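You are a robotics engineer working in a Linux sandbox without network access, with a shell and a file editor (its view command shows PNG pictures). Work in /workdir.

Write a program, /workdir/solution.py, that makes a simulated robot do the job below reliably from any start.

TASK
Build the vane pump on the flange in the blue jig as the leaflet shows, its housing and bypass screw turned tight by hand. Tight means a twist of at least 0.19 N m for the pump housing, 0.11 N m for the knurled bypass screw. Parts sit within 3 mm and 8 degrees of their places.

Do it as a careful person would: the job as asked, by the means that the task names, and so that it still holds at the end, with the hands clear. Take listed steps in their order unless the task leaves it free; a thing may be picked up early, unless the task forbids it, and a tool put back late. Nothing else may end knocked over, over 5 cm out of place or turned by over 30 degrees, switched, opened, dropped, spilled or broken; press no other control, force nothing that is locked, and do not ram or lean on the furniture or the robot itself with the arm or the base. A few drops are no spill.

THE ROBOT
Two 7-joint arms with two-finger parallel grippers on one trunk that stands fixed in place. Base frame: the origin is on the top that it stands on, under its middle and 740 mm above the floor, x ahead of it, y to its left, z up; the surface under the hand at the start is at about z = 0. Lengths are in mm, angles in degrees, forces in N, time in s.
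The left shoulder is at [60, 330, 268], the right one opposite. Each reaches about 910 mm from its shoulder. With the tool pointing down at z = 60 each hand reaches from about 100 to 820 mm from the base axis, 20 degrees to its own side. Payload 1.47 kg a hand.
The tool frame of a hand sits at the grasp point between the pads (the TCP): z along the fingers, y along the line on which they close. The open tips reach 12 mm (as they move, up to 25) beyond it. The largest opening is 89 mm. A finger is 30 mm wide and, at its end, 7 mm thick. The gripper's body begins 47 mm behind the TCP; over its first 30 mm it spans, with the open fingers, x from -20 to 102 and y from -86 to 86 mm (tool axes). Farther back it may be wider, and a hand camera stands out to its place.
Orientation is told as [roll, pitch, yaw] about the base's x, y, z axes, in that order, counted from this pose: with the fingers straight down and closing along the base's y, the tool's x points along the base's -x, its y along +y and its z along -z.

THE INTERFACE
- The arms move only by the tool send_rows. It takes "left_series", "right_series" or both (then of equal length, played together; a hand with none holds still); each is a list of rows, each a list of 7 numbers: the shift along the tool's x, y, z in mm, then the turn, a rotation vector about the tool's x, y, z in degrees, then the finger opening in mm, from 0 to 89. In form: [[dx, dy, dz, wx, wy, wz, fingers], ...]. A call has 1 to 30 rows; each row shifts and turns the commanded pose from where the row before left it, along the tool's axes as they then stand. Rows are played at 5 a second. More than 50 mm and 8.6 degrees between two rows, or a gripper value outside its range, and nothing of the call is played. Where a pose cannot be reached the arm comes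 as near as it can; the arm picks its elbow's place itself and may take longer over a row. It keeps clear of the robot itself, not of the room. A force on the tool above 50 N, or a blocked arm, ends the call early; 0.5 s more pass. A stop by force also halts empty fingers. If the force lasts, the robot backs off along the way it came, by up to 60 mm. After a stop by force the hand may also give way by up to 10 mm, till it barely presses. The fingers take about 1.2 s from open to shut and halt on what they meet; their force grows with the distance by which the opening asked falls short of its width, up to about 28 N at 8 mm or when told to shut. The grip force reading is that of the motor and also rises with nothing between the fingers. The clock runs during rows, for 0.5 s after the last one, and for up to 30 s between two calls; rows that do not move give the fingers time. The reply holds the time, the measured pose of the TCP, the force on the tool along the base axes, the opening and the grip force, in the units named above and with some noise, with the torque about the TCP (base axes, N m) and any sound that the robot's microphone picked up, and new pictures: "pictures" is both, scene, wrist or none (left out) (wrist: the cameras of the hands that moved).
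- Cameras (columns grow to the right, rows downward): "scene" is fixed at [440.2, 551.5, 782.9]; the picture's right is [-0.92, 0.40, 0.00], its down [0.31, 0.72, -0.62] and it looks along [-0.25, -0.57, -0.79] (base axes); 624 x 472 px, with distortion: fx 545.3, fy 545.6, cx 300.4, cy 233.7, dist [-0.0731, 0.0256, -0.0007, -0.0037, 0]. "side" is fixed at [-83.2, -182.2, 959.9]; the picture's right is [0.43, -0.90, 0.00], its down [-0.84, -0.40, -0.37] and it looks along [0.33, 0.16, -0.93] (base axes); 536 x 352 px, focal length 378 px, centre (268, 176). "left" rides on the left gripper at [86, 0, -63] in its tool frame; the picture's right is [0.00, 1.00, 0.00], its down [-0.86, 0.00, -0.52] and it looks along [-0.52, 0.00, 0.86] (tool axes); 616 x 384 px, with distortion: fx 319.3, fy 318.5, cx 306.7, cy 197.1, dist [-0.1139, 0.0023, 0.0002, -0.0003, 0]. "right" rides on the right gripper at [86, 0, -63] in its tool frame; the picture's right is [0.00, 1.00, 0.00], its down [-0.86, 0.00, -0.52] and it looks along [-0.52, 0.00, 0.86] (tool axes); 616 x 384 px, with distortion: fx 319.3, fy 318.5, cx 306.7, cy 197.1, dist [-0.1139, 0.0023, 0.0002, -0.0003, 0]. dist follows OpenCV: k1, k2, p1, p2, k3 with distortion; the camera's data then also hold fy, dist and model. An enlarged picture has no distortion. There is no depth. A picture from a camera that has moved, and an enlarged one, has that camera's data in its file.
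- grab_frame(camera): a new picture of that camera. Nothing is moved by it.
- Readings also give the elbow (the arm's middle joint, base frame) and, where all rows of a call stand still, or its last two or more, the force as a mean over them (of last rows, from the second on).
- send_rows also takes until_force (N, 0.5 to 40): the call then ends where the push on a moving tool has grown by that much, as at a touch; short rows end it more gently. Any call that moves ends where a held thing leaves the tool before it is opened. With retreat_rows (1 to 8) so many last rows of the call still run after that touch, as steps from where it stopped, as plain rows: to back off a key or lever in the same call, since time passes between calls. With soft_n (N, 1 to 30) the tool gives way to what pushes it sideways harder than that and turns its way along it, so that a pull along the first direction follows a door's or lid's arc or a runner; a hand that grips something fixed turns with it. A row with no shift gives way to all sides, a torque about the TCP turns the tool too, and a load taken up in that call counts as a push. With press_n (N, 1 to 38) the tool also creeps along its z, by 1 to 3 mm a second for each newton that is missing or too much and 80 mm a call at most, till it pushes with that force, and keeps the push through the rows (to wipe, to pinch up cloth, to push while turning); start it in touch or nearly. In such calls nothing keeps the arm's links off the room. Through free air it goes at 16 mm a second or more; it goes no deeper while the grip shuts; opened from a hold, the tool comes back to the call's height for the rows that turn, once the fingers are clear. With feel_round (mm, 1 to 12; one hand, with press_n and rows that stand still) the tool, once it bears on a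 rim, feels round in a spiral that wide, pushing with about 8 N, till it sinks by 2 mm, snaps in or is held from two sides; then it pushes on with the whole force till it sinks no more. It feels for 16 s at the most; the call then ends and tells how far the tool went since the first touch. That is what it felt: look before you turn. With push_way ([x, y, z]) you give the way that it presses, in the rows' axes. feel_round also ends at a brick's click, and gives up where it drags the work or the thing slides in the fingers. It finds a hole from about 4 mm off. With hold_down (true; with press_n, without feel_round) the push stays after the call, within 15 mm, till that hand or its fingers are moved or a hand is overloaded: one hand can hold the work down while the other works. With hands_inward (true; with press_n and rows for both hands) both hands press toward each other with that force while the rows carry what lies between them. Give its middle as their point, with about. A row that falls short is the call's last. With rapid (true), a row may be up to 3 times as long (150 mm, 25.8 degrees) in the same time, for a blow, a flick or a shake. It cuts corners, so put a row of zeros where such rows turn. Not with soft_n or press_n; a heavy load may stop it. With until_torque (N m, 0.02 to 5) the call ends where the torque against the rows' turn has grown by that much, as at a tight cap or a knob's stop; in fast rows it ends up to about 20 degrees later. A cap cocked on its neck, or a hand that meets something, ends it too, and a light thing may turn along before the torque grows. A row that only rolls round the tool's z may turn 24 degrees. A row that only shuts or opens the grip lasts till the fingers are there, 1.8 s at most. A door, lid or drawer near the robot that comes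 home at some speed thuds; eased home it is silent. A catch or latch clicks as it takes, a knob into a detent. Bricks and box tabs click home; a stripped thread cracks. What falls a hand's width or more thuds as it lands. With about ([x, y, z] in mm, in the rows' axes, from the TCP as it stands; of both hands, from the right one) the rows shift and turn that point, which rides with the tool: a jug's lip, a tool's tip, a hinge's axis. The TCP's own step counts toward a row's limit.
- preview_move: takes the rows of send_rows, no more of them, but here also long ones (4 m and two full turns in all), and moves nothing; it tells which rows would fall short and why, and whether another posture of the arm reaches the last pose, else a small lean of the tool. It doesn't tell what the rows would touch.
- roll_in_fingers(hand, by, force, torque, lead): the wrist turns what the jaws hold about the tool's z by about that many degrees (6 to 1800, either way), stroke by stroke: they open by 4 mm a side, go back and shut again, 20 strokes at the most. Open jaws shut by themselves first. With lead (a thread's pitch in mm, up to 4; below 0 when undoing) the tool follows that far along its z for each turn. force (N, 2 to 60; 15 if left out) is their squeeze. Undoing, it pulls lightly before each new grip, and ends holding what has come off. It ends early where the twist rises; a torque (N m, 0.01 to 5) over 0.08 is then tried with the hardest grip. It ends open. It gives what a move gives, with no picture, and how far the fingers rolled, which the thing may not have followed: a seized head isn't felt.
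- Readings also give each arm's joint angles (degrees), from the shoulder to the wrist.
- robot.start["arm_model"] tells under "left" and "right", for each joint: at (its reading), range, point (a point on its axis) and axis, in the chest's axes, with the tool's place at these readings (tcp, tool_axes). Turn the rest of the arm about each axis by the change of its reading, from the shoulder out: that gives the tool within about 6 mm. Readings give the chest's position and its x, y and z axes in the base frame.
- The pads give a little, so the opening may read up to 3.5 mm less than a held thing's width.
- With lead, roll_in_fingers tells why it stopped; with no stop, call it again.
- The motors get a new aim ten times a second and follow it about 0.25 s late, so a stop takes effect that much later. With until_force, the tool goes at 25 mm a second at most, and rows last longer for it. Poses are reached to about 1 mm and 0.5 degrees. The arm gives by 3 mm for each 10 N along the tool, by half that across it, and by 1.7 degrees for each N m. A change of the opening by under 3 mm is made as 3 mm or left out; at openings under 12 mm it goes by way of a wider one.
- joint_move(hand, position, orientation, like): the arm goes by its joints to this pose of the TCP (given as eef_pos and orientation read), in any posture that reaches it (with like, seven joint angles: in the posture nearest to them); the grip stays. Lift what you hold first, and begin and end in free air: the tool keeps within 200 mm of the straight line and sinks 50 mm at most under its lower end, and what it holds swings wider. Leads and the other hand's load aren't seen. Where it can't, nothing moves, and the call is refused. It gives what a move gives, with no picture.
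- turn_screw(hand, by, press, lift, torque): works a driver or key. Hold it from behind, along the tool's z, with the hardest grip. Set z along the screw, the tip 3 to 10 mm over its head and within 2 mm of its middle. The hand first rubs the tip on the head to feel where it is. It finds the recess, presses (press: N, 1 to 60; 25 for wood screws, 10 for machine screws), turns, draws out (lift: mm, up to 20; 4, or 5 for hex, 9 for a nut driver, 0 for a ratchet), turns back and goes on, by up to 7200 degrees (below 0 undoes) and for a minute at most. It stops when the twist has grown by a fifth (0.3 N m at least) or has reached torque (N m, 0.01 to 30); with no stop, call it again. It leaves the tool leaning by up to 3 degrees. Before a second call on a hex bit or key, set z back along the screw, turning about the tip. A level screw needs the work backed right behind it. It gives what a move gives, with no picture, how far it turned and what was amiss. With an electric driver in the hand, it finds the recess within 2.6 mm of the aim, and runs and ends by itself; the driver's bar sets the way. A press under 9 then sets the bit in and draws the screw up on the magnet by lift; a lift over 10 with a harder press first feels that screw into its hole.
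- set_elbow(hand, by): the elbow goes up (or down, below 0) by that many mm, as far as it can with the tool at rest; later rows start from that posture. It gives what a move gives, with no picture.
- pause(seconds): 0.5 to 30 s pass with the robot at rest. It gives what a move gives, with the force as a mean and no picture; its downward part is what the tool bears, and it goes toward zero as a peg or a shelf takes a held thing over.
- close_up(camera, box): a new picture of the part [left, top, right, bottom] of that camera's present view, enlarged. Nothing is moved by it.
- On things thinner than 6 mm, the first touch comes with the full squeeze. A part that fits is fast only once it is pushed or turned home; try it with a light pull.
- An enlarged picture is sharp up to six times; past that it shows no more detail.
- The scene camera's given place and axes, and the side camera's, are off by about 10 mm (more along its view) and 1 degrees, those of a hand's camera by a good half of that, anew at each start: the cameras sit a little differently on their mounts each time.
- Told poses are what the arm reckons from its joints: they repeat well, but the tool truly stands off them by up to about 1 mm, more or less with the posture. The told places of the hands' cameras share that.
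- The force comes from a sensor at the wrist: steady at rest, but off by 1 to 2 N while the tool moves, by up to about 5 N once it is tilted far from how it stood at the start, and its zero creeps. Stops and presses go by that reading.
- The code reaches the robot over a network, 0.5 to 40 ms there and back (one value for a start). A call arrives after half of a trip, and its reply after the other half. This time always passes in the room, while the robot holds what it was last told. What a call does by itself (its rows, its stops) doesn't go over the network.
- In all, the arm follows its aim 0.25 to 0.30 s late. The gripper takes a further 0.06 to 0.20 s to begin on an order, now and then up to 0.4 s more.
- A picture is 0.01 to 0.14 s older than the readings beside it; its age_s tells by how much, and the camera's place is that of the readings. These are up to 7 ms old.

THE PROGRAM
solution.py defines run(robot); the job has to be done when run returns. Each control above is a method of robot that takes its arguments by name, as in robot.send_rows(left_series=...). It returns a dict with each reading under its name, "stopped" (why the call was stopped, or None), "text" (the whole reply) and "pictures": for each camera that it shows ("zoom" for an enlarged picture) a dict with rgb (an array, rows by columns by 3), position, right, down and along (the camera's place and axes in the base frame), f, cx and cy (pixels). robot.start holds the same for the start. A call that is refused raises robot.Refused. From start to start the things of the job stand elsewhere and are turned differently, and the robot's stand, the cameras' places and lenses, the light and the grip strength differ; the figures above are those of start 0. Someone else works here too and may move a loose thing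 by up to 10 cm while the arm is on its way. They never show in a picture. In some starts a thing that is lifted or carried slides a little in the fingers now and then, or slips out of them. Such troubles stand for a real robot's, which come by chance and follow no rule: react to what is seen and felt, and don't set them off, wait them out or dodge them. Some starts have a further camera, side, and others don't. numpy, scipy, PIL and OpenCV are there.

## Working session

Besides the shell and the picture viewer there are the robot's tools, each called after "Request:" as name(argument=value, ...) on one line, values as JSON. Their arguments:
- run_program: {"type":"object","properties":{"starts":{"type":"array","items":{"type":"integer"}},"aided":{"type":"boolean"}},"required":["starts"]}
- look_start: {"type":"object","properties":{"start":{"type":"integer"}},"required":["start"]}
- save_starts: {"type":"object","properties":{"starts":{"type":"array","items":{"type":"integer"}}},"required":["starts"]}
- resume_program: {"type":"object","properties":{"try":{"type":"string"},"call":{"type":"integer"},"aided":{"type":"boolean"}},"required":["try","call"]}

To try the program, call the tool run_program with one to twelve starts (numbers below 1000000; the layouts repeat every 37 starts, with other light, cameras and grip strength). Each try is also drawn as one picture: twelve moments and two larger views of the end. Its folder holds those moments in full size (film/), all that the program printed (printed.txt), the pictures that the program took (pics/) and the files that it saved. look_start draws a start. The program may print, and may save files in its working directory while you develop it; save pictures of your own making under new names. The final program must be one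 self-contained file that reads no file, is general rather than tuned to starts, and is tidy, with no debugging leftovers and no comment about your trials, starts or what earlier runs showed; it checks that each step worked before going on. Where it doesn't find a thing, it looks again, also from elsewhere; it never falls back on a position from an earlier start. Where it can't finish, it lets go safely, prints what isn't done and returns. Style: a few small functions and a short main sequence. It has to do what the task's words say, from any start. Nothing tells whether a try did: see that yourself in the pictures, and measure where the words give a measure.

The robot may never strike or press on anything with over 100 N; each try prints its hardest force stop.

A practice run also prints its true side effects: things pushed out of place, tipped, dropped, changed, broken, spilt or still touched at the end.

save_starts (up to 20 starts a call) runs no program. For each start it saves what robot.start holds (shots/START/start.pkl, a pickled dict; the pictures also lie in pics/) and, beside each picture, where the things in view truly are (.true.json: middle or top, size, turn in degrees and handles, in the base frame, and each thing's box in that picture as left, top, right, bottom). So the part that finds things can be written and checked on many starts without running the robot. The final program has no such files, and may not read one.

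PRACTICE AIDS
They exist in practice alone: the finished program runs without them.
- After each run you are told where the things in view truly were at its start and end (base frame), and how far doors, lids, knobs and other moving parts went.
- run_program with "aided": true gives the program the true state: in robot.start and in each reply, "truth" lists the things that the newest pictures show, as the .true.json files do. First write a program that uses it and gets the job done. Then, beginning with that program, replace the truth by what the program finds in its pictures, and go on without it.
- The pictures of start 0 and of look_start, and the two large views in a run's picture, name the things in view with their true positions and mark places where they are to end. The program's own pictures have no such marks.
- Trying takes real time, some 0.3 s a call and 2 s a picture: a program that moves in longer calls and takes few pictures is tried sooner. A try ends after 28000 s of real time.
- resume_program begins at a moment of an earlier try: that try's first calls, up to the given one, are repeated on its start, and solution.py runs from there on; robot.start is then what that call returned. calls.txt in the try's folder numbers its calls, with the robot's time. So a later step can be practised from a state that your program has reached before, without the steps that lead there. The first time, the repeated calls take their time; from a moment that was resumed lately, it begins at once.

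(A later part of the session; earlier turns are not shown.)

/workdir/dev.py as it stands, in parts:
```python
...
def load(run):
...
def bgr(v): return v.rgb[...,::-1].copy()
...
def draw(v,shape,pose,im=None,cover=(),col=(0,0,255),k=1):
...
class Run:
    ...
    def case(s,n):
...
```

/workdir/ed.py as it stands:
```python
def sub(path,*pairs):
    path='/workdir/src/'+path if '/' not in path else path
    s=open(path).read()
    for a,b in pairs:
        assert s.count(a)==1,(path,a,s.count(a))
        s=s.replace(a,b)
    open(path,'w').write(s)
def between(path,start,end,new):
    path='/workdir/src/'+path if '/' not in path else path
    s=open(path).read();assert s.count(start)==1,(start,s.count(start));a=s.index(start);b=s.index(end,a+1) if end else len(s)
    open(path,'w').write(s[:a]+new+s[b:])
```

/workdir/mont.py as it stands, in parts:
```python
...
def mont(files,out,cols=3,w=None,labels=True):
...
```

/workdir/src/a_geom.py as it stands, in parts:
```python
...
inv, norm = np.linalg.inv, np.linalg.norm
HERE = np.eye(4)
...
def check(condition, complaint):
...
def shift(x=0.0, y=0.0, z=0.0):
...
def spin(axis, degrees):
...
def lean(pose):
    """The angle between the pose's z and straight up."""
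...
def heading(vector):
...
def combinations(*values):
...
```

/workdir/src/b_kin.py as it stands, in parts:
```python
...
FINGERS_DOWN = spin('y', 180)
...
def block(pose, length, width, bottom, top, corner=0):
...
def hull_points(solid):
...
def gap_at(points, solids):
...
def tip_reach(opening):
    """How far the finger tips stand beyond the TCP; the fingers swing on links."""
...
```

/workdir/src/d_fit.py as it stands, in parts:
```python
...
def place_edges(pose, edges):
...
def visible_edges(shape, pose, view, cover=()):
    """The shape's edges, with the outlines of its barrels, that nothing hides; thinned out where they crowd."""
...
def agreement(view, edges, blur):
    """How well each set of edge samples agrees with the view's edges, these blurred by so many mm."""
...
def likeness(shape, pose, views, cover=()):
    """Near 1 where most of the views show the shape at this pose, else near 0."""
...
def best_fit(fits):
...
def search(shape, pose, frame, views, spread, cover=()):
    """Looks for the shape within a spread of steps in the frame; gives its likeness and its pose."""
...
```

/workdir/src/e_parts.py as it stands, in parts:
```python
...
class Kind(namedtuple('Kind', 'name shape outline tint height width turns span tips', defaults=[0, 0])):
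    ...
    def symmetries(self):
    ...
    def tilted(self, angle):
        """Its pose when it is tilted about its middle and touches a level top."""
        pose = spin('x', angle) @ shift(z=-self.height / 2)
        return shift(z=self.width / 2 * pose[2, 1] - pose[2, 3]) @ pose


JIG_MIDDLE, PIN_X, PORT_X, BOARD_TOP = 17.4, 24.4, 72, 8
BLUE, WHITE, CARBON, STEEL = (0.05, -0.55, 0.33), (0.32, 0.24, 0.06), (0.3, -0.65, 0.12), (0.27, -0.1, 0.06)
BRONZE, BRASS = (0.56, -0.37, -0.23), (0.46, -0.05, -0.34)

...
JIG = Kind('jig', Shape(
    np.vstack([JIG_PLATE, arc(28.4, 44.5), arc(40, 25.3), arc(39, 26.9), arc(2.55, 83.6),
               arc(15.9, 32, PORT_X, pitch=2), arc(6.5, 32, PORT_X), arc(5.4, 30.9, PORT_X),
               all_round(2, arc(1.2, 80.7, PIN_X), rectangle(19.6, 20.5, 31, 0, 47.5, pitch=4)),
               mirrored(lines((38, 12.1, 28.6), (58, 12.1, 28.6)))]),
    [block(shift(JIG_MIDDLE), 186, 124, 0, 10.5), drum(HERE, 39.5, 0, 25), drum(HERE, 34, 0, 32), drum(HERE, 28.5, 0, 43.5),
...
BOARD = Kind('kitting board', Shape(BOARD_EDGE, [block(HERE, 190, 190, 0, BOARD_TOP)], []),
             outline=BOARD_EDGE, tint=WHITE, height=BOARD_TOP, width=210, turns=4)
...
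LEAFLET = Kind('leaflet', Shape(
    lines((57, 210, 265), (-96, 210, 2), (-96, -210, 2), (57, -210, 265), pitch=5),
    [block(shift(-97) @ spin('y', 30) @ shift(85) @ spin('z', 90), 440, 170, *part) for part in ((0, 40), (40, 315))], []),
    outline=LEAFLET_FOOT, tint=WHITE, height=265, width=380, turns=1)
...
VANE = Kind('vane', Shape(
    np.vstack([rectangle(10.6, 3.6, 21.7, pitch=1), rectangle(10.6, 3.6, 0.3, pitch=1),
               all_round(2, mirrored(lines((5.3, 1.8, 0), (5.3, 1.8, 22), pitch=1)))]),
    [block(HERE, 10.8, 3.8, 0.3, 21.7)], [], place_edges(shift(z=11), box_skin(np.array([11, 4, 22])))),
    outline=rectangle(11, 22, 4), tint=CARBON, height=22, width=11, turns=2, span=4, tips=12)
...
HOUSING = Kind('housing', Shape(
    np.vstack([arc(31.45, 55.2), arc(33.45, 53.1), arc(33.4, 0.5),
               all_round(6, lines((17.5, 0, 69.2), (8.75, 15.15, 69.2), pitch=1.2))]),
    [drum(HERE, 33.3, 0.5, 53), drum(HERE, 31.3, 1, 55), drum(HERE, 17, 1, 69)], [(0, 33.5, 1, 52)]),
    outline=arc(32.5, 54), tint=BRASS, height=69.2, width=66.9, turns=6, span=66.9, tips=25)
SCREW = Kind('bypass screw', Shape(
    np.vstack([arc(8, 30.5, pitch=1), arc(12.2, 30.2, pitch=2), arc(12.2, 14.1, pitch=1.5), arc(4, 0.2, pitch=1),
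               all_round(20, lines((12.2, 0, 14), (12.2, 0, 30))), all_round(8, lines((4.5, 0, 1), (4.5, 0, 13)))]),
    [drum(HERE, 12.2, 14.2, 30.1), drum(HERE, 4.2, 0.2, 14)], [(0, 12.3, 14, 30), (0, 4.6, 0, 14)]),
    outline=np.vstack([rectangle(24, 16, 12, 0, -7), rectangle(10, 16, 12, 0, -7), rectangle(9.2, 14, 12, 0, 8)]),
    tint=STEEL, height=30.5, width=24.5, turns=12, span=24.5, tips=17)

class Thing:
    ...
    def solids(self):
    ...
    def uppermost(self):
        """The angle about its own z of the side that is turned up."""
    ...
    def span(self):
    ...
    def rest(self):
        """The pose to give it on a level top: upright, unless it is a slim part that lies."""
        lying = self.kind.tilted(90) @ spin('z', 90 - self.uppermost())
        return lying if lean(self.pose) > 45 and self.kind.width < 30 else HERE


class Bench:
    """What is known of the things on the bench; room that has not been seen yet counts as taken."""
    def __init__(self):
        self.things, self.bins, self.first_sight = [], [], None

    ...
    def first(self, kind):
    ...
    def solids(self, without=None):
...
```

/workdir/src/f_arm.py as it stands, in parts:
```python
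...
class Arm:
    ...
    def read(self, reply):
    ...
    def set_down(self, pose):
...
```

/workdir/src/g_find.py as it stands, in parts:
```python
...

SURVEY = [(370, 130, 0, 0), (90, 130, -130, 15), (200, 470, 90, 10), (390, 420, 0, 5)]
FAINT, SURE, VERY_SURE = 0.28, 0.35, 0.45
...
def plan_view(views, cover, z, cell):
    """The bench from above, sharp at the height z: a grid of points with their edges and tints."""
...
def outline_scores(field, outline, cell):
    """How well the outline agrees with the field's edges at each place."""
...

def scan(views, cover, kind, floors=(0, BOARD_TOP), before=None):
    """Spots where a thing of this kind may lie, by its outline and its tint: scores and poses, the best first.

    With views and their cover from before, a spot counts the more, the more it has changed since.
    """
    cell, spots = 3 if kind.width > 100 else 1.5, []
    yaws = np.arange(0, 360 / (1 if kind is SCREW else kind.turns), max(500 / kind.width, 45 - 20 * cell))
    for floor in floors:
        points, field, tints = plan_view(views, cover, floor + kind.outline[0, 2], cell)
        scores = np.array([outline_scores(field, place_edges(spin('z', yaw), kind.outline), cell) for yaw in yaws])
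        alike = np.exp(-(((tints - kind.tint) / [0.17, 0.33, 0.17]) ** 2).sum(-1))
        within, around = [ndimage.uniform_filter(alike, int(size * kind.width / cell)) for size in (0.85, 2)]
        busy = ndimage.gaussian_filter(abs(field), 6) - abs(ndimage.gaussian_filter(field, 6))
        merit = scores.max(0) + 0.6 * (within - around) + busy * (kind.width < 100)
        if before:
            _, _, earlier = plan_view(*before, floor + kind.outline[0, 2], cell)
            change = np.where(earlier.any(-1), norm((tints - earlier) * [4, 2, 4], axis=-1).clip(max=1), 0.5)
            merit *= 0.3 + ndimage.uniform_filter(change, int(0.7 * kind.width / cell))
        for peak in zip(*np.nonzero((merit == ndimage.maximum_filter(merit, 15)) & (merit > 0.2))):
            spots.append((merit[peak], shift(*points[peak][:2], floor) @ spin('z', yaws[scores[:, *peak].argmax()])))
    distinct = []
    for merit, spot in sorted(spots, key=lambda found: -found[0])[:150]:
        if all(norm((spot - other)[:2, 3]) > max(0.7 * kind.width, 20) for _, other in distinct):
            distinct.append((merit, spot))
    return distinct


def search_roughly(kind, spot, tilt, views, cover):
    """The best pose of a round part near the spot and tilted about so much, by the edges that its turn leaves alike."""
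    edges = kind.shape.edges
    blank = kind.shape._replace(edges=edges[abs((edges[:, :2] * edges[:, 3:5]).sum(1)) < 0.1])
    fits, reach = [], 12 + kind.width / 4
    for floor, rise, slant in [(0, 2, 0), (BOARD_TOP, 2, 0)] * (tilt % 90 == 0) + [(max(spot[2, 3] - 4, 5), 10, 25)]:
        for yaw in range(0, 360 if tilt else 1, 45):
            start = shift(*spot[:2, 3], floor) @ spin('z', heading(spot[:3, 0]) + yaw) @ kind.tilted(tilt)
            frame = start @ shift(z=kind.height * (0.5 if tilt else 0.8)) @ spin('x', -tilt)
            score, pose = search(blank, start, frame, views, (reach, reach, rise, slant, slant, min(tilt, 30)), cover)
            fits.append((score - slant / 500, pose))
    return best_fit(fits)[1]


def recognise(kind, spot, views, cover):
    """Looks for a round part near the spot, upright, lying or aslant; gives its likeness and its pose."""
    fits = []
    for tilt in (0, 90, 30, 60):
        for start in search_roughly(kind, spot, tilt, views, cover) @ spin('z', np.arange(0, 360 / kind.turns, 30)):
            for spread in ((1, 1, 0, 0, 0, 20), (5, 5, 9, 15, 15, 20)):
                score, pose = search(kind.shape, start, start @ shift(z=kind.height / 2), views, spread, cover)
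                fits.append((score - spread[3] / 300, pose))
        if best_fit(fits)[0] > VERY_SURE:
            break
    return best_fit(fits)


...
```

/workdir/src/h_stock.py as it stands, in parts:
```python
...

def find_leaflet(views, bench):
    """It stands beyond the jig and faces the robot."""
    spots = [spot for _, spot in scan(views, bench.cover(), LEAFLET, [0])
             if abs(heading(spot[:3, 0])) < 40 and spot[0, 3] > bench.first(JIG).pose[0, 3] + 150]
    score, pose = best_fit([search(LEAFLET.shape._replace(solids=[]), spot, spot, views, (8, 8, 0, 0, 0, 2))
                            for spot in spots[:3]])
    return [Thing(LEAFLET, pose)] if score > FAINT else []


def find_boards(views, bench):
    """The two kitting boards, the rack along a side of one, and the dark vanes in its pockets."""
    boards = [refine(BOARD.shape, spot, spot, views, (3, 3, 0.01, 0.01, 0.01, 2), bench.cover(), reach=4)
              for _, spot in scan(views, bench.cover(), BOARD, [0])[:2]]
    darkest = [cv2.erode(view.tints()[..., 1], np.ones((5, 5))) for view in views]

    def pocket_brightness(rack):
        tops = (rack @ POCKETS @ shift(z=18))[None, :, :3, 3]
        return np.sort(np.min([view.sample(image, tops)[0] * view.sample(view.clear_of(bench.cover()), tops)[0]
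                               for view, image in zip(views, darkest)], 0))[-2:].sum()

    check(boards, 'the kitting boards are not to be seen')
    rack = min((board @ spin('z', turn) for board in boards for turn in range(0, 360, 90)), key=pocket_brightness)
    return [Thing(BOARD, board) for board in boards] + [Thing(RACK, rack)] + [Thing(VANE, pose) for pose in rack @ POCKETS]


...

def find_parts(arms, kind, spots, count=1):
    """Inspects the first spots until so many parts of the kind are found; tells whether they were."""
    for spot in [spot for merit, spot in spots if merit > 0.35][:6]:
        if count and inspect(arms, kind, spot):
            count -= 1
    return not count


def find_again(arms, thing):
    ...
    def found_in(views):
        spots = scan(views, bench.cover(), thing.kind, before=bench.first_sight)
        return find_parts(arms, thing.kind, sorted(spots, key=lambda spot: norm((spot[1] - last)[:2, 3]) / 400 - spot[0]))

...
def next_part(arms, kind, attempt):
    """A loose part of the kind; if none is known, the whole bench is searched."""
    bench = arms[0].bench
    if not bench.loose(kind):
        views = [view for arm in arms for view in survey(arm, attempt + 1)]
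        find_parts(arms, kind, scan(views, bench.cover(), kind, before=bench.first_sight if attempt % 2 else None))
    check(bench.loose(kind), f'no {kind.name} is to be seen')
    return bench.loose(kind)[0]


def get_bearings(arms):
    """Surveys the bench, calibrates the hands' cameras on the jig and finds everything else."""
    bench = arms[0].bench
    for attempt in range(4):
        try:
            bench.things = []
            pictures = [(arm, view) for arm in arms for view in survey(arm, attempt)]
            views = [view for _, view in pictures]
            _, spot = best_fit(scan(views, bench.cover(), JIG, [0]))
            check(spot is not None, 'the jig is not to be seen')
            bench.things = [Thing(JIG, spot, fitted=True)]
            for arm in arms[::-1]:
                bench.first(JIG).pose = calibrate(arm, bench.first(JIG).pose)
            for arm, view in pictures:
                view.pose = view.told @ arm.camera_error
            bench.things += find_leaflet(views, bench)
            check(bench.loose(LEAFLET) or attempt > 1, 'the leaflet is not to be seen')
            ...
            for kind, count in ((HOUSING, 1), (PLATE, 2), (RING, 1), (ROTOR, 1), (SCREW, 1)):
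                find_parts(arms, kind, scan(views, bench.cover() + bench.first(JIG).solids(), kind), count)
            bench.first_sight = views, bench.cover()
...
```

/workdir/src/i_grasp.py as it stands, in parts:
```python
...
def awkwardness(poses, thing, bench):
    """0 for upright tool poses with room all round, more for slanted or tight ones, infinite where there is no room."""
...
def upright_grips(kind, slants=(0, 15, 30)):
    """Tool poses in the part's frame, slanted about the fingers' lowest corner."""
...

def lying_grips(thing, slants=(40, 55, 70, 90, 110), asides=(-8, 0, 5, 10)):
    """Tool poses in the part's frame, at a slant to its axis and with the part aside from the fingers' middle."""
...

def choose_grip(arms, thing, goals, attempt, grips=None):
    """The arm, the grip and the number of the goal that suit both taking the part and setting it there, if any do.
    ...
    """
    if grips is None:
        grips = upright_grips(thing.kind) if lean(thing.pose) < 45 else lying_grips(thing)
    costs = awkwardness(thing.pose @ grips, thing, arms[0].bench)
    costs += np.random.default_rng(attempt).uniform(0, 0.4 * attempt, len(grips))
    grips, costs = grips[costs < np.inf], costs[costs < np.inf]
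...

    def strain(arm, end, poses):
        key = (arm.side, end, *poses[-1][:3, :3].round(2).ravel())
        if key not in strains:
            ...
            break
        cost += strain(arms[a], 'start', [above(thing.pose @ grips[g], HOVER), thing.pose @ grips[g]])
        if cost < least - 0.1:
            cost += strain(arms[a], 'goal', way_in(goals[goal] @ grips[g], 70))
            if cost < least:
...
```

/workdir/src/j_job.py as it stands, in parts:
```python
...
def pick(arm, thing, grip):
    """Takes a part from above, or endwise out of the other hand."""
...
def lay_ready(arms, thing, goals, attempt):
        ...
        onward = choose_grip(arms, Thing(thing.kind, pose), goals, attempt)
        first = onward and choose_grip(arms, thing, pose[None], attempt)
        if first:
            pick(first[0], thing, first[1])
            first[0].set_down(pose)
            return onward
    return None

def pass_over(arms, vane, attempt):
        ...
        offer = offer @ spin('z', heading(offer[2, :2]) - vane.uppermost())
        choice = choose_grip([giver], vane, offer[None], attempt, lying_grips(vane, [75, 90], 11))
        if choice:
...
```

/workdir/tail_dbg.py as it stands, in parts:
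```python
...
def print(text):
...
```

```bash
cd /workdir && python - <<'EOF'
from ed import *
sub('src/g_find.py',
("SURVEY = [(370, 130, 0, 0), (90, 130, -130, 15), (200, 470, 90, 10), (390, 420, 0, 5)]",
 "SURVEY = [(540, 110, 0, 45), (370, 130, 0, 0), (90, 130, -130, 15), (200, 470, 90, 10), (390, 420, 0, 5)]"),
('''def scan(views, cover, kind, floors=(0, BOARD_TOP), before=None):
    """Spots where a thing of this kind may lie, by its outline and its tint: scores and poses, the best first.
''','''def scan(views, cover, kind, area, floors=(0, BOARD_TOP), before=None):
    """Spots in the area where a thing of this kind may lie, by its outline and its tint: scores and poses, the best first.
'''),
('''        within, around = [ndimage.uniform_filter(alike, int(size * kind.width / cell)) for size in (0.85, 2)]
''','''        if kind is SCREW:
            alike = K1 * (tints @ [0.8, -1, 0]).clip(0, K2) * (tints[..., 0] > K3) + K4 * alike
        within, around = [ndimage.uniform_filter(alike, int(size * kind.width / cell)) for size in (0.85, 2)]
'''),
('''        for peak in zip(*np.nonzero((merit == ndimage.maximum_filter(merit, 15)) & (merit > 0.2))):
            spots.append((merit[peak], shift(*points[peak][:2], floor) @ spin('z', yaws[scores[:, *peak].argmax()])))
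''','''        peaks = (merit == ndimage.maximum_filter(merit, 15)) & (merit > 0.2) & (gap_at(points, [area]) < 0)
        for peak in zip(*np.nonzero(peaks)):
            spots.append((merit[peak], shift(*points[peak][:2], floor) @ spin('z', yaws[scores[:, *peak].argmax()])))
'''))
sub('src/h_stock.py',
('''def find_leaflet(views, bench):
    """It stands beyond the jig and faces the robot."""
    spots = [spot for _, spot in scan(views, bench.cover(), LEAFLET, [0])
             if abs(heading(spot[:3, 0])) < 40 and spot[0, 3] > bench.first(JIG).pose[0, 3] + 150]
''','''def find_mat(views, bench):
    """The room over the bench's green mat, less its rim."""
    points, _, tints = plan_view(views, bench.cover(), 0, 3)
    green = ndimage.binary_erosion(tints.any(-1) & (abs(tints) < [0.1, 0.4, 0.1]).all(-1), iterations=8)
    check(green.any(), 'the bench is not to be seen')
    middle, size, angle = cv2.minAreaRect(np.float32(points[green][:, :2]))
    return block(shift(*middle) @ spin('z', angle), *size, -100, 300)


def find_leaflet(views, bench):
    """It stands beyond the jig and faces the robot."""
    beyond = block(shift(*bench.first(JIG).pose[:2, 3] + [300, 0]), 300, 500, -100, 300)
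    spots = [spot for _, spot in scan(views, bench.cover(), LEAFLET, beyond, [0]) if abs(heading(spot[:3, 0])) < 40]
'''),
("for _, spot in scan(views, bench.cover(), BOARD, [0])[:2]]","for _, spot in scan(views, bench.cover(), BOARD, bench.mat, [0])[:2]]"),
("scan(views, bench.cover(), thing.kind, before=bench.first_sight)","scan(views, bench.cover(), thing.kind, bench.mat, before=bench.first_sight)"),
("scan(views, bench.cover(), kind, before=bench.first_sight if attempt % 2 else None))","scan(views, bench.cover(), kind, bench.mat, before=bench.first_sight if attempt % 2 else None))"),
("            _, spot = best_fit(scan(views, bench.cover(), JIG, [0]))","            bench.mat = find_mat(views, bench)\n            _, spot = best_fit(scan(views, bench.cover(), JIG, bench.mat, [0]))"),
("bench.first(JIG).solids(), kind), count)","bench.first(JIG).solids(), kind, bench.mat), count)"))
sub('src/e_parts.py',("self.things, self.bins, self.first_sight = [], [], None","self.things, self.bins, self.mat, self.first_sight = [], [], None, None"))
EOF
cat > t33.py <<'EOF'
from dev import *
import dev,os
# cache plan views of screw scans
C=[]
for run in sorted(glob.glob('runs/02[57]*/save.pkl')+glob.glob('runs/03[24]*/save.pkl')):
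    R=Run(run.split('/')[1]);k=0
    try: mat=find_mat(R.case(0)[3],Bench())
    except Exception as e: print(run,e);continue
    for n,l in enumerate(R.log):
        if l[0]=='scan' and l[1]=='bypass screw' and k<3 and len(l[4]):
            K,_,_,V,a,cover,r=R.case(n);k+=1
            t=[np.array(t['centre']) for v in V for t in v.truth if t['name'].endswith('screw')]
            if t: C.append((run[5:16],n,t[0],mat,{z:[np.float32(p),np.complex64(f),np.float16(ti)] for z in (12,20) for p,f,ti in [plan_view(V,cover,z,1.5)]}));pickle.dump(C[-1],open(f'/tmp/sc_{len(C):02d}.pkl','wb'));C[-1]=0
    print(run[5:16],np.r_[hull_points(mat).min(0)[:2],hull_points(mat).max(0)[:2]].round(),end=' ',flush=True)
EOF
time python t33.py
```

```text
025_start0/ [-132. -594.  687.  760.] 025_start1/ [ -93. -743.  630.  757.] 025_start10 [ -94. -744.  634.  759.] 025_start3/ [ -97. -544.  675.  708.] 025_start8/ [-126. -542.  660.  703.] 027_start0/ [-134. -596.  684.  761.] 027_start1/ [ -93. -743.  630.  757.] 027_start10 [ -97. -746.  631.  759.] 027_start11 [ -90. -641.  654.  757.] 027_start12 [-126. -641.  663.  757.] 027_start3/ [ -97. -544.  675.  707.] 027_start4/ [-104. -647.  658.  764.] 027_start7/ [ -99. -598.  693.  763.] 032_start13 [ -93. -644.  615.  757.] 032_start16 [ -96. -544.  681.  707.] 032_start2/ [ -93. -442.  678.  759.] 032_start21 [ -97. -546.  672.  710.] 032_start27 [-126. -494.  687.  757.] 032_start28 [-105. -547.  666.  714.] 032_start29 [ -96. -745.  637.  759.] 032_start33 [ -90. -641.  648.  757.] 034_start14 [ -93. -542.  675.  706.] 034_start15 [-126. -641.  651.  757.] 034_start17 [-102. -644.  634.  762.] 034_start19 [ -93. -443.  696.  757.] 034_start20 [-102. -547.  654.  714.] 034_start22 [-126. -491.  672.  754.] 034_start23 [ -97. -547.  678.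  711.] 034_start24 [-103. -646.  664.  764.] 
real	1m6.568s
user	1m5.180s
sys	0m4.043s
```

```bash
cd /workdir && cat > t34.py <<'EOF'
from dev import *
kind=SCREW;cell=1.5;yaws=np.arange(0,360,20.4)
U=lambda a,s:ndimage.uniform_filter(np.float32(a),int(s*kind.width/cell))
V={'old':(1,.6,1,0,0),'a':(1,0,1,1.5,0),'b':(1,0,1,3,0),'c':(.5,0,1,3,0),'d':(1,.3,1,0,3),'e':(.5,.3,1,0,3),'f':(1,.3,1,0,2)}
res={k:[] for k in V}
for f in sorted(glob.glob('/tmp/sc_*.pkl')):
    run,n,t,mat,P=pickle.load(open(f,'rb'));M={k:[] for k in V}
    for z,(points,field,tints) in P.items():
        tints=np.float32(tints)
        sc=np.max([outline_scores(field,place_edges(spin('z',y),kind.outline),cell) for y in yaws],0)
        alike=np.exp(-(((tints-kind.tint)/[.17,.33,.17])**2).sum(-1));busy=ndimage.gaussian_filter(abs(field),6)-abs(ndimage.gaussian_filter(field,6))
        dk=(tints@[.8,-1,0]).clip(0,.4);dk2=np.minimum(tints@[.8,-1,0],tints[...,0]).clip(0,.3)
        F=[sc,U(alike,.85)-U(alike,2),busy,U(dk,.85)-U(dk,2),U(dk2,.85)-U(dk2,2)];inside=gap_at(points,[mat])<0
        for k,w in V.items(): M[k].append(sum(a*b for a,b in zip(w,F))*inside)
    d=norm(points[...,:2]-t[:2],axis=-1)
    for k in V:
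        m=np.max(M[k],0);i=np.argmax(m*(d<28));res[k].append((m.flat[i],(m*(d>30)).max(),d.flat[i]))
    res.setdefault('n',[]).append((run,n,t[2]))
for k in V:
    r=np.array(res[k]);o=np.argsort(r[:,0]-r[:,1])[:4]
    print(k,'true',np.percentile(r[:,0],[5,25,50]),'false',np.percentile(r[:,1],[50,90]),'margin',np.percentile(r[:,0]-r[:,1],[5,10,25,50]),'off',np.percentile(r[:,2],[50,90,100]),[res['n'][i][:2] for i in o])
EOF
time python t34.py
```

```text
old true [0.53 0.62 0.68] false [0.63 0.74] margin [-0.17 -0.14 -0.04  0.07] off [13.97 20.63 23.69] [('034_start22', 82), ('034_start14', 17), ('034_start19', 72), ('034_start14', 68)]
a true [0.61 0.67 0.73] false [0.65 0.74] margin [-0.13 -0.08  0.    0.07] off [12.86 17.11 22.39] [('034_start19', 72), ('034_start22', 82), ('034_start19', 17), ('032_start29', 16)]
b true [0.76 0.86 0.93] false [0.91 1.02] margin [-0.17 -0.16 -0.11  0.02] off [10.96 18.08 22.39] [('034_start19', 72), ('034_start15', 15), ('032_start29', 16), ('034_start19', 17)]
c true [0.7  0.77 0.86] false [0.85 0.94] margin [-0.19 -0.17 -0.1   0.01] off [11.35 18.54 22.39] [('034_start19', 72), ('027_start11', 15), ('032_start29', 16), ('034_start15', 15)]
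d true [0.72 0.84 0.91] false [0.85 0.96] margin [-0.14 -0.12 -0.05  0.05] off [10.25 17.04 20.74] [('034_start22', 82), ('034_start14', 17), ('034_start19', 72), ('032_start21', 16)]
e true [0.67 0.76 0.82] false [0.8  0.91] margin [-0.16 -0.11 -0.07  0.04] off [11.49 16.68 20.74] [('034_start14', 17), ('034_start22', 82), ('034_start19', 72), ('034_start24', 16)]
f true [0.63 0.74 0.8 ] false [0.74 0.84] margin [-0.12 -0.09 -0.04  0.09] off [12.05 17.04 20.74] [('034_start22', 82), ('034_start14', 17), ('034_start19', 17), ('034_start19', 72)]
real	0m47.594s
user	0m44.763s
sys	0m2.469s
```

```bash
cd /workdir && cat > t35.py <<'EOF'
from dev import *
kind=SCREW;cell=1.5;yaws=np.arange(0,360,20.4)
U=lambda a,s:ndimage.uniform_filter(np.float32(a),int(s*kind.width/cell));ims=[]
for f in sorted(glob.glob('/tmp/sc_*.pkl'))[-24::2]:
    run,n,t,mat,P=pickle.load(open(f,'rb'))
    points,field,tints=P[20];tints=np.float32(tints)
    sc=np.max([outline_scores(field,place_edges(spin('z',y),kind.outline),cell) for y in yaws],0)
    busy=ndimage.gaussian_filter(abs(field),6)-abs(ndimage.gaussian_filter(field,6));dk2=np.minimum(tints@[.8,-1,0],tints[...,0]).clip(0,.3)
    m=(sc+busy+3*(U(dk2,.85)-U(dk2,2)))*(gap_at(points,[mat])<0)*(norm(points[...,:2]-t[:2],axis=-1)>30)
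    for _ in range(2):
        i,j=np.unravel_index(m.argmax(),m.shape);T=np.pad(tints,((30,30),(30,30),(0,0)))[i:i+60,j:j+60];rgb=np.exp(T+T[...,1:2]*[1,0,1]+[4.9,5.2,5.1])-30
        im=cv2.resize(rgb.clip(0,255).astype(np.uint8)[...,::-1],None,fx=2,fy=2,interpolation=0);cv2.putText(im,f'{m[i,j]:.2f} {points[i,j,0]:.0f},{points[i,j,1]:.0f}',(1,12),0,.4,(0,255,255));ims.append(im);m[max(i-20,0):i+20,max(j-20,0):j+20]=0
mont(ims,'pics/m52.png',cols=8)
EOF
python t35.py
```

```text
(no output)
```

View /workdir/pics/m52.png

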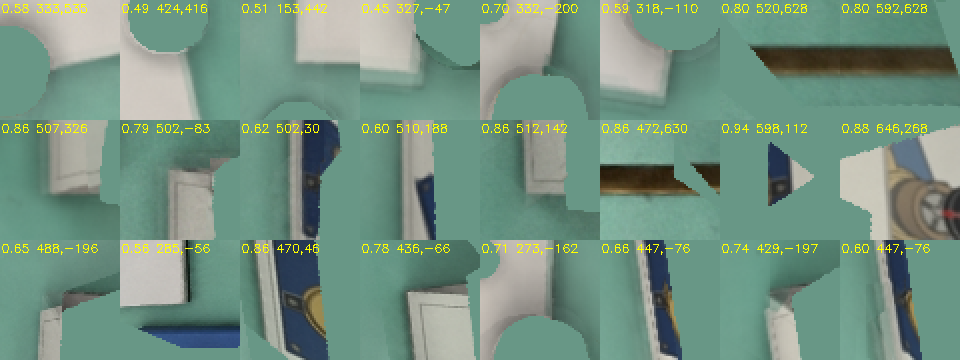

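```bash
cd /workdir && python - <<'EOF'
s=open('t34.py').read()
s=s.replace("inside=gap_at(points,[mat])<0","inside=(gap_at(points,[mat])<0)&(gap_at(points,LF)>22)")
s=s.replace("M={k:[] for k in V}\n","M={k:[] for k in V};L=next(t for d in Run(run.strip('/')).raw for t in d['truth'] if t['name']=='leaflet');LF=Thing(LEAFLET,shift(*L['centre'][:2])@spin('z',L['yaw']+90)).solids()\n")
s=s.replace("(m*(d>30)).max(),d.flat[i]))","(m*(d>30)).max(),d.flat[i],((m==ndimage.maximum_filter(m,21))&(m>m.flat[i])).sum()))")
s=s.replace("[res['n'][i][:2] for i in o])","np.sort(r[:,3])[-10:])")
s=s.replace("V={'old':(1,.6,1,0,0),'a':(1,0,1,1.5,0),'b':(1,0,1,3,0),'c':(.5,0,1,3,0),'d':(1,.3,1,0,3),'e':(.5,.3,1,0,3),'f':(1,.3,1,0,2)}","V={'old':(1,.6,1,0,0),'o2':(1,.6,2,0,0),'o3':(1,.6,3,0,0),'a':(1,0,1,1.5,0),'a2':(1,.6,2,1,0),'a3':(1,.6,3,1,0),'f':(1,.3,2,0,2)}")
open('t34.py','w').write(s)
EOF
time python t34.py
```

```text
old true [0.53 0.62 0.68] false [0.58 0.67] margin [-0.09 -0.03  0.02  0.11] off [13.97 20.63 23.69] [0. 0. 1. 1. 1. 1. 1. 1. 4. 8.]
o2 true [0.76 0.98 1.05] false [0.92 1.06] margin [-0.12 -0.06  0.03  0.16] off [14.15 21.57 27.12] [0. 1. 1. 1. 1. 1. 1. 3. 4. 8.]
o3 true [0.98 1.35 1.44] false [1.3  1.45] margin [-0.21 -0.11  0.06  0.2 ] off [14.23 21.67 27.12] [0. 0. 1. 1. 1. 1. 1. 4. 6. 7.]
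a true [0.61 0.67 0.73] false [0.63 0.74] margin [-0.08 -0.03  0.02  0.08] off [12.86 17.11 22.39] [0. 1. 1. 1. 1. 1. 1. 1. 2. 3.]
a2 true [0.85 1.07 1.14] false [0.98 1.17] margin [-0.15 -0.1   0.04  0.18] off [13.76 21.71 27.12] [0. 0. 1. 1. 1. 1. 1. 1. 3. 4.]
a3 true [1.11 1.45 1.55] false [1.35 1.56] margin [-0.2  -0.12  0.09  0.22] off [13.8  21.59 27.12] [0. 0. 1. 1. 1. 1. 1. 2. 3. 4.]
f true [0.92 1.1  1.15] false [0.97 1.18] margin [-0.15 -0.07  0.09  0.2 ] off [13.46 17.67 27.12] [0. 0. 0. 1. 1. 1. 1. 1. 4. 9.]
real	1m3.552s
user	0m59.718s
sys	0m3.630s
```

```bash
cd /workdir && rm -f /tmp/sc_*.pkl && python - <<'EOF'
from ed import *
sub('src/g_find.py',
('''        alike = np.exp(-(((tints - kind.tint) / [0.17, 0.33, 0.17]) ** 2).sum(-1))
        if kind is SCREW:
            alike = K1 * (tints @ [0.8, -1, 0]).clip(0, K2) * (tints[..., 0] > K3) + K4 * alike
''','''        alike = tint_scores(tints, kind.tint)
'''),
('''def scan(views''','''def tint_scores(tints, tint):
    """How like the tint each place is. A mirroring thing has none, but is darker than any blend of mat and board."""
    if tint is MIRROR:
        return (tints @ [2, -2.5, 0]).clip(0, 1)
    return np.exp(-(((tints - tint) / [0.17, 0.33, 0.17]) ** 2).sum(-1))


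def scan(views'''),
("fits, reach = [], 12 + kind.width / 4","fits = []"),
("(reach, reach, rise, slant","(28, 28, rise, slant"),
('''upright, lying or aslant; gives its likeness and its pose."""
    fits = []
    for tilt in (0, 90, 30, 60):''','''however it is tilted; gives its likeness and its pose."""
    fits = []
    for tilt in [0, 90, 30, 60] + [180] * (kind in (HOUSING, SCREW)):'''))
sub('src/e_parts.py',("BRONZE, BRASS = (0.56, -0.37, -0.23), (0.46, -0.05, -0.34)","BRONZE, BRASS, MIRROR = (0.56, -0.37, -0.23), (0.46, -0.05, -0.34), None"),("tint=STEEL, height=30.5","tint=MIRROR, height=30.5"))
sub('src/h_stock.py',
('''def find_parts(''','''def likely_spots(bench, views, kind, strayed):
    """Where to look for a part; only one that has strayed since the first sight may lie on the jig or the leaflet."""
    if strayed:
        return scan(views, bench.cover(), kind, bench.mat, before=bench.first_sight)
    fixtures = [solid for thing in bench.things if thing.kind in (JIG, LEAFLET) for solid in thing.solids()]
    return scan(views, bench.cover() + fixtures, kind, bench.mat)


def find_parts('''),
("scan(views, bench.cover(), thing.kind, bench.mat, before=bench.first_sight)","likely_spots(bench, views, thing.kind, strayed=True)"),
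("scan(views, bench.cover(), kind, bench.mat, before=bench.first_sight if attempt % 2 else None))","likely_spots(bench, views, kind, strayed=attempt % 2))"),
("scan(views, bench.cover() + bench.first(JIG).solids(), kind, bench.mat), count)","likely_spots(bench, views, kind, strayed=False), count)"))
EOF
cat > t36.py <<'EOF'
from dev import *
name=sys.argv[1]
for run in sorted(sum([glob.glob(f'runs/{a}*/save.pkl') for a in sys.argv[2:]],[])):
    R=Run(run.split('/')[1]);out=[]
    for n,l in enumerate(R.log):
        if l[0]=='recognise' and l[1].endswith(name) and len(l[4]) and len(out)<2:
            T=[t for i in l[4] for t in R.raw[i]['truth'] if t['name'].endswith(name) and norm((t['centre']-l[2][:3,3])[:2])<26]
            if not T: continue
            K,spot,_,V,_,cover,r=R.case(n);t0=time.time();s,p=recognise(K,spot,V,cover);m=Thing(K,p).middle()
            out.append(f"#{n}:off{norm((T[0]['centre']-spot[:3,3])[:2]):.0f} {r[0]:.2f}>{s:.2f} e{norm(m-T[0]['centre']):.1f} l{lean(p):.0f}/{T[0].get('tilt')} {time.time()-t0:.0f}s")
    if out: print(run[5:16],*out,flush=True)
EOF
(timeout 550 python t36.py screw 034 > /tmp/a.txt &  timeout 550 python t36.py screw 032 027_start1 > /tmp/b.txt; wait); cat /tmp/a.txt /tmp/b.txt
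```

```text
034_start14 #72:off22 0.31>0.51 e1.3 l90/90 8s
034_start15 #17:off17 0.53>0.54 e1.0 l90/90 9s
034_start17 #16:off10 0.52>0.52 e1.0 l90/90 9s
034_start19 #75:off8 0.55>0.51 e1.9 l90/90 8s
034_start20 #16:off15 0.50>0.50 e0.7 l90/90 8s #64:off5 0.53>0.54 e1.0 l90/90 8s
034_start22 #19:off13 0.45>0.42 e1.2 l90/90 31s #90:off16 0.46>0.44 e3.9 l89/90 20s
034_start23 #16:off14 0.49>0.50 e0.6 l90/90 10s #68:off2 0.14>0.15 e23.4 l180/180 16s
034_start24 #18:off14 0.45>0.47 e0.8 l90/90 9s
027_start1/ #18:off13 0.44>0.49 e0.9 l90/90 31s
027_start10 #17:off0 0.50>0.54 e1.5 l90/90 30s #104:off1 0.45>0.41 e1.7 l90/90 69s
027_start11 #16:off14 0.48>0.49 e1.2 l90/90 28s
027_start12 #18:off12 0.43>0.44 e1.2 l90/90 69s
032_start13 #16:off14 0.54>0.54 e1.5 l90/90 10s
032_start16 #17:off15 0.51>0.51 e2.3 l90/90 11s
032_start2/ #18:off3 0.46>0.47 e1.5 l90/90 9s
032_start21 #20:off15 0.51>0.51 e1.4 l90/90 11s
032_start27 #17:off18 0.53>0.53 e0.4 l90/90 10s #73:off5 0.50>0.50 e0.8 l90/90 20s
032_start28 #16:off1 0.47>0.47 e1.7 l90/90 10s
032_start29 #19:off15 0.46>0.46 e0.6 l90/90 9s
032_start33 #17:off14 0.45>0.44 e0.9 l90/90 30s #73:off16 0.51>0.51 e0.8 l90/90 16s
```

```bash
cd /workdir && cat > t37.py <<'EOF'
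from dev import *
R=Run('034_start23');ims=[]
for n in (68,75,82):
    K,spot,_,V,_,cover,r=R.case(n);P=shift(280,-320)@K.tilted(180)
    s,p=best_fit([search(K.shape,P@spin('z',a),P@shift(z=15),V,(3,3,1,0,0,15),cover) for a in (0,10)]);print(s,Thing(K,p).middle(),[likeness(K.shape,p,[v],cover) for v in V])
    q=search_roughly(K,spot,180,V,cover);print(' rough',Thing(K,q).middle(),lean(q))
    E=K.shape.edges
    for nm,e in (('arcs',E[abs(E[:,5])<.5]),('knurl',E[(abs(E[:,5])>.5)&(E[:,2]>14)]),('shank',E[(abs(E[:,5])>.5)&(E[:,2]<14)])):
        print('  ',nm,[(len(e2:=visible_edges(K.shape._replace(edges=e,barrels=K.shape.barrels*(nm=='arcs')),p,v)),agreement(v,place_edges(p[None],e2),.1).round(2)) for v in V])
    if n==68: ims+=[draw(v,K.shape,p)[60:324,176:440] for v in V]+[bgr(v)[60:324,176:440] for v in V]
mont(ims,'pics/m53.png',cols=4)
EOF
python t37.py
```

```text
0.07256457201573696 [ 278.75 -320.72  -14.22] [np.float64(0.08614318605294569), np.float64(0.07256457201573696)]
 rough [ 269.06 -322.51   -5.48] 179.99998156956002
   arcs [(87, array([0.14])), (91, array([0.1]))]
   knurl [(49, array([-0.15])), (45, array([-0.08]))]
   shank [(19, array([0.25])), (21, array([0.21]))]
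0.0672448926512646 [ 278.79 -322.23  -14.17] [np.float64(0.0672448926512646), np.float64(0.08843643156127853)]
 rough [ 269.07 -321.15   -4.81] 179.9999588413798
   arcs [(88, array([0.14])), (90, array([0.16]))]
   knurl [(44, array([-0.18])), (50, array([-0.02]))]
   shank [(20, array([0.23])), (19, array([0.14]))]
0.05494270861704478 [ 278.44 -320.65  -14.25] [np.float64(0.05494270861704478), np.float64(0.05893802860148061)]
 rough [ 270.25 -323.99   -5.02] 179.99995093957799
   arcs [(85, array([0.18])), (88, array([0.1]))]
   knurl [(47, array([-0.14])), (55, array([-0.1]))]
   shank [(23, array([0.13])), (19, array([0.13]))]
```

View /workdir/pics/m53.png

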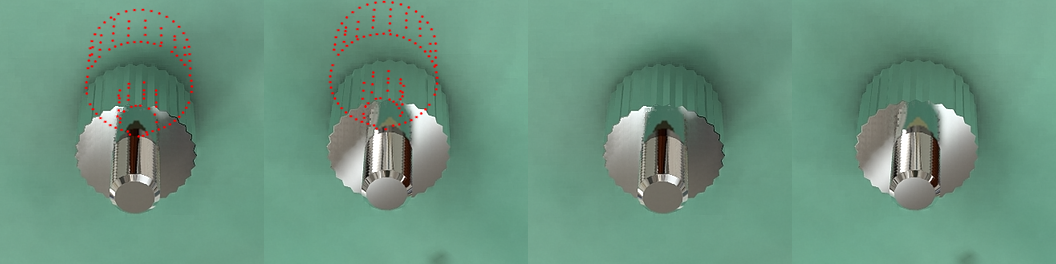

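```bash
cd /workdir && python - <<'EOF'
from ed import *
sub('src/e_parts.py',("self.width / 2 * pose[2, 1] - pose[2, 3])","self.width / 2 * pose[2, 1] + abs(pose[2, 3]))"),
('''        """The pose to give it on a level top: upright, unless it is a slim part that lies."""
        lying = self.kind.tilted(90) @ spin('z', 90 - self.uppermost())
        return lying if lean(self.pose) > 45 and self.kind.width < 30 else HERE
''','''        """The pose to give it on a level top: upright, unless it is upside down or a slim part that lies."""
        lying = self.kind.tilted(90) @ spin('z', 90 - self.uppermost())
        return lying if lean(self.pose) > (45 if self.kind.width < 30 else 135) else HERE
'''))
sub('src/g_find.py',("range(0, 360 if tilt else 1, 45)","range(0, 360 if tilt % 180 else 1, 45)"))
between('src/i_grasp.py','def lying_grips','def choose_grip','''def lying_grips(thing, turns=(-12, 0, 12), slants=(40, 55, 70, 90, 110), asides=(-8, 0, 4, 8)):
    """Tool poses in the part's frame, at a slant to its axis and with the part aside from the fingers' middle."""
    turn, slant, aside, roll = combinations(turns, slants, asides, [0, 180])
    pivot = spin('z', thing.uppermost() + turn) @ shift(z=thing.kind.tips + 5)
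    depth = 7 if thing.kind is not VANE else 4 if thing.span() == VANE.span else 1.3
    return pivot @ FINGERS_DOWN @ spin('y', slant) @ shift(aside, 0, depth - tip_reach(thing.span())) @ spin('z', roll)


def grips_on(thing):
    if lean(thing.pose) > 135:
        return lying_grips(thing, np.arange(0, 360, 30), [130, 145])
    return lying_grips(thing) if lean(thing.pose) >= 45 else upright_grips(thing.kind)


''')
sub('src/i_grasp.py',("""    if grips is None:
        grips = upright_grips(thing.kind) if lean(thing.pose) < 45 else lying_grips(thing)
    costs = awkwardness(thing.pose @ grips, thing, arms[0].bench)
""","""    grips = grips_on(thing) if grips is None else grips
    for barred in arms[0].bench.barred:
        grips = grips[(abs(thing.pose @ grips - barred) / [0.4, 0.4, 0.4, 20]).max((1, 2)) > 1]
    costs = awkwardness(thing.pose @ grips, thing, arms[0].bench)
"""),
("key = (arm.side, end, *poses[-1][:3, :3].round(2).ravel())","key = (arm.side, *(poses[-1] * [50, 50, 50, 0.1]).round().ravel())"),
("def strain(arm, end, poses)","def strain(arm, poses)"),("strain(arms[a], 'start', ","strain(arms[a], "),("strain(arms[a], 'goal', ","strain(arms[a], "))
sub('src/e_parts.py',("self.things, self.bins, self.mat, self.first_sight = [], [], None, None","self.things, self.bins, self.barred = [], [], []\n        self.mat = self.first_sight = None"))
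sub('src/j_job.py',("lying_grips(vane, [75, 90], 11)","lying_grips(vane, 0, [75, 90], 11)"),
("""        first = onward and choose_grip(arms, thing, pose[None], attempt)
        if first:
            pick(first[0], thing, first[1])
            first[0].set_down(pose)
            return onward
""","""        if first := onward and choose_grip(arms, thing, pose @ thing.kind.symmetries, attempt):
            arm, grip, turn = first
            pick(arm, thing, grip)
            arm.set_down(pose @ thing.kind.symmetries[turn])
            return choose_grip(arms, thing, goals, attempt)
"""))
EOF
cat ed.py; grep -n "def between" -A6 ed.py >/dev/null; sed -n 35,75p src/i_grasp.py; python t37.py | grep -v "^   "; cat src/a_geom.py | sed -n 1,90p
```

```text
def sub(path,*pairs):
    path='/workdir/src/'+path if '/' not in path else path
    s=open(path).read()
    for a,b in pairs:
        assert s.count(a)==1,(path,a,s.count(a))
        s=s.replace(a,b)
    open(path,'w').write(s)
def between(path,start,end,new):
    path='/workdir/src/'+path if '/' not in path else path
    s=open(path).read();assert s.count(start)==1,(start,s.count(start));a=s.index(start);b=s.index(end,a+1) if end else len(s)
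    open(path,'w').write(s[:a]+new+s[b:])
def upright_grips(kind, slants=(0, 15, 30)):
    """Tool poses in the part's frame, slanted about the fingers' lowest corner."""
    around, slant, roll = combinations(np.arange(0, 360, 180 if kind is VANE else 15), slants, [0, 180])
    corner = spin('z', around) @ shift(np.interp(slant, [0, 30], [min(kind.width / 2 + 2, 15), 5]), 0, kind.tips)
    return corner @ FINGERS_DOWN @ spin('y', slant) @ shift(15, 0, -tip_reach(kind.span)) @ spin('z', roll)


def lying_grips(thing, turns=(-12, 0, 12), slants=(40, 55, 70, 90, 110), asides=(-8, 0, 4, 8)):
    """Tool poses in the part's frame, at a slant to its axis and with the part aside from the fingers' middle."""
    turn, slant, aside, roll = combinations(turns, slants, asides, [0, 180])
    pivot = spin('z', thing.uppermost() + turn) @ shift(z=thing.kind.tips + 5)
    depth = 7 if thing.kind is not VANE else 4 if thing.span() == VANE.span else 1.3
    return pivot @ FINGERS_DOWN @ spin('y', slant) @ shift(aside, 0, depth - tip_reach(thing.span())) @ spin('z', roll)


def grips_on(thing):
    if lean(thing.pose) > 135:
        return lying_grips(thing, np.arange(0, 360, 30), [130, 145])
    return lying_grips(thing) if lean(thing.pose) >= 45 else upright_grips(thing.kind)


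def choose_grip(arms, thing, goals, attempt, grips=None):
    """The arm, the grip and the number of the goal that suit both taking the part and setting it there, if any do.

    The later the attempt, the more the choice is left to chance.
    """
    grips = grips_on(thing) if grips is None else grips
    for barred in arms[0].bench.barred:
        grips = grips[(abs(thing.pose @ grips - barred) / [0.4, 0.4, 0.4, 20]).max((1, 2)) > 1]
    costs = awkwardness(thing.pose @ grips, thing, arms[0].bench)
    costs += np.random.default_rng(attempt).uniform(0, 0.4 * attempt, len(grips))
    grips, costs = grips[costs < np.inf], costs[costs < np.inf]
    if not len(grips):
        return None
    costs = (costs + awkwardness(goals[:, None] @ grips, thing, arms[0].bench)
             + np.array([arm.effort(thing.middle()) for arm in arms])[:, None, None])
    best, least, strains = None, np.inf, {}

    def strain(arm, poses):
        key = (arm.side, *(poses[-1] * [50, 50, 50, 0.1]).round().ravel())
        if key not in strains:
0.40313387649765864 [ 280.22 -321.48   15.07] [np.float64(0.40313387649765864), np.float64(0.5088951240412446)]
 rough [ 280.23 -321.48   15.13] 179.9999103618987
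0.4133893212103302 [ 280.36 -321.64   15.08] [np.float64(0.4133893212103302), np.float64(0.45435245439474853)]
 rough [ 280.36 -321.59   15.09] 179.99993600683172
0.39462903410119404 [ 280.49 -321.67   15.16] [np.float64(0.39462903410119404), np.float64(0.47210222878688396)]
 rough [ 280.53 -321.61   15.27] 179.99988386167584
"""Builds the vane pump: end plate, rotor, cam ring, four vanes, end plate, housing, bypass screw.

Poses are 4 x 4 matrices in the base frame, in mm and degrees; most helpers also take stacks of them.
"""
from collections import namedtuple
from contextlib import suppress
from itertools import islice
from statistics import median_low

import cv2
import numpy as np
from scipy import ndimage, signal
from scipy.spatial.transform import Rotation

inv, norm = np.linalg.inv, np.linalg.norm
HERE = np.eye(4)


class Trouble(Exception):
    """A step did not work."""


def check(condition, complaint):
    if not condition:
        raise Trouble(complaint)


# ---------------------------------------------------------------- poses

def shift(x=0.0, y=0.0, z=0.0):
    offset = np.stack(np.broadcast_arrays(x, y, z), -1)
    pose = np.tile(np.eye(4), offset.shape[:-1] + (1, 1))
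    pose[..., :3, 3] = offset
    return pose


def spin(axis, degrees):
    angle = np.radians(degrees)
    i, j = {'x': (1, 2), 'y': (2, 0), 'z': (0, 1)}[axis]
    pose = shift(0 * angle)
    pose[..., i, i] = pose[..., j, j] = np.cos(angle)
    pose[..., j, i], pose[..., i, j] = np.sin(angle), -np.sin(angle)
    return pose


def make_pose(position, rotation):
    pose = shift(*np.transpose(position))
    pose[..., :3, :3] = rotation
    return pose


def from_step(step):
    """The pose given by a shift and a rotation vector."""
    return make_pose(step[..., :3], Rotation.from_rotvec(step[..., 3:], degrees=True).as_matrix())


def moved(pose, frame, step):
    """The pose after a step along and about the axes of the frame."""
    return frame @ from_step(step) @ inv(frame) @ pose


def step_between(start, end):
    """The shift and rotation vector from start to end, in the axes of start."""
    change = inv(start) @ end
    return np.r_[change[:3, 3], Rotation.from_matrix(change[:3, :3]).as_rotvec(degrees=True)]


def place_points(pose, points):
    return np.asarray(points, float) @ np.swapaxes(pose[..., :3, :3], -1, -2) + pose[..., None, :3, 3]


def lean(pose):
    """The angle between the pose's z and straight up."""
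    return np.degrees(np.arccos(np.clip(pose[..., 2, 2], -1, 1)))


def heading(vector):
    return np.degrees(np.arctan2(vector[..., 1], vector[..., 0]))


def wrap(angle, period=360):
    return (angle + period / 2) % period - period / 2


def unit(vector):
    return vector / (norm(vector, axis=-1, keepdims=True) + 1e-12)


def combinations(*values):
    return [axis.ravel() for axis in np.meshgrid(*values, indexing='ij')]
```

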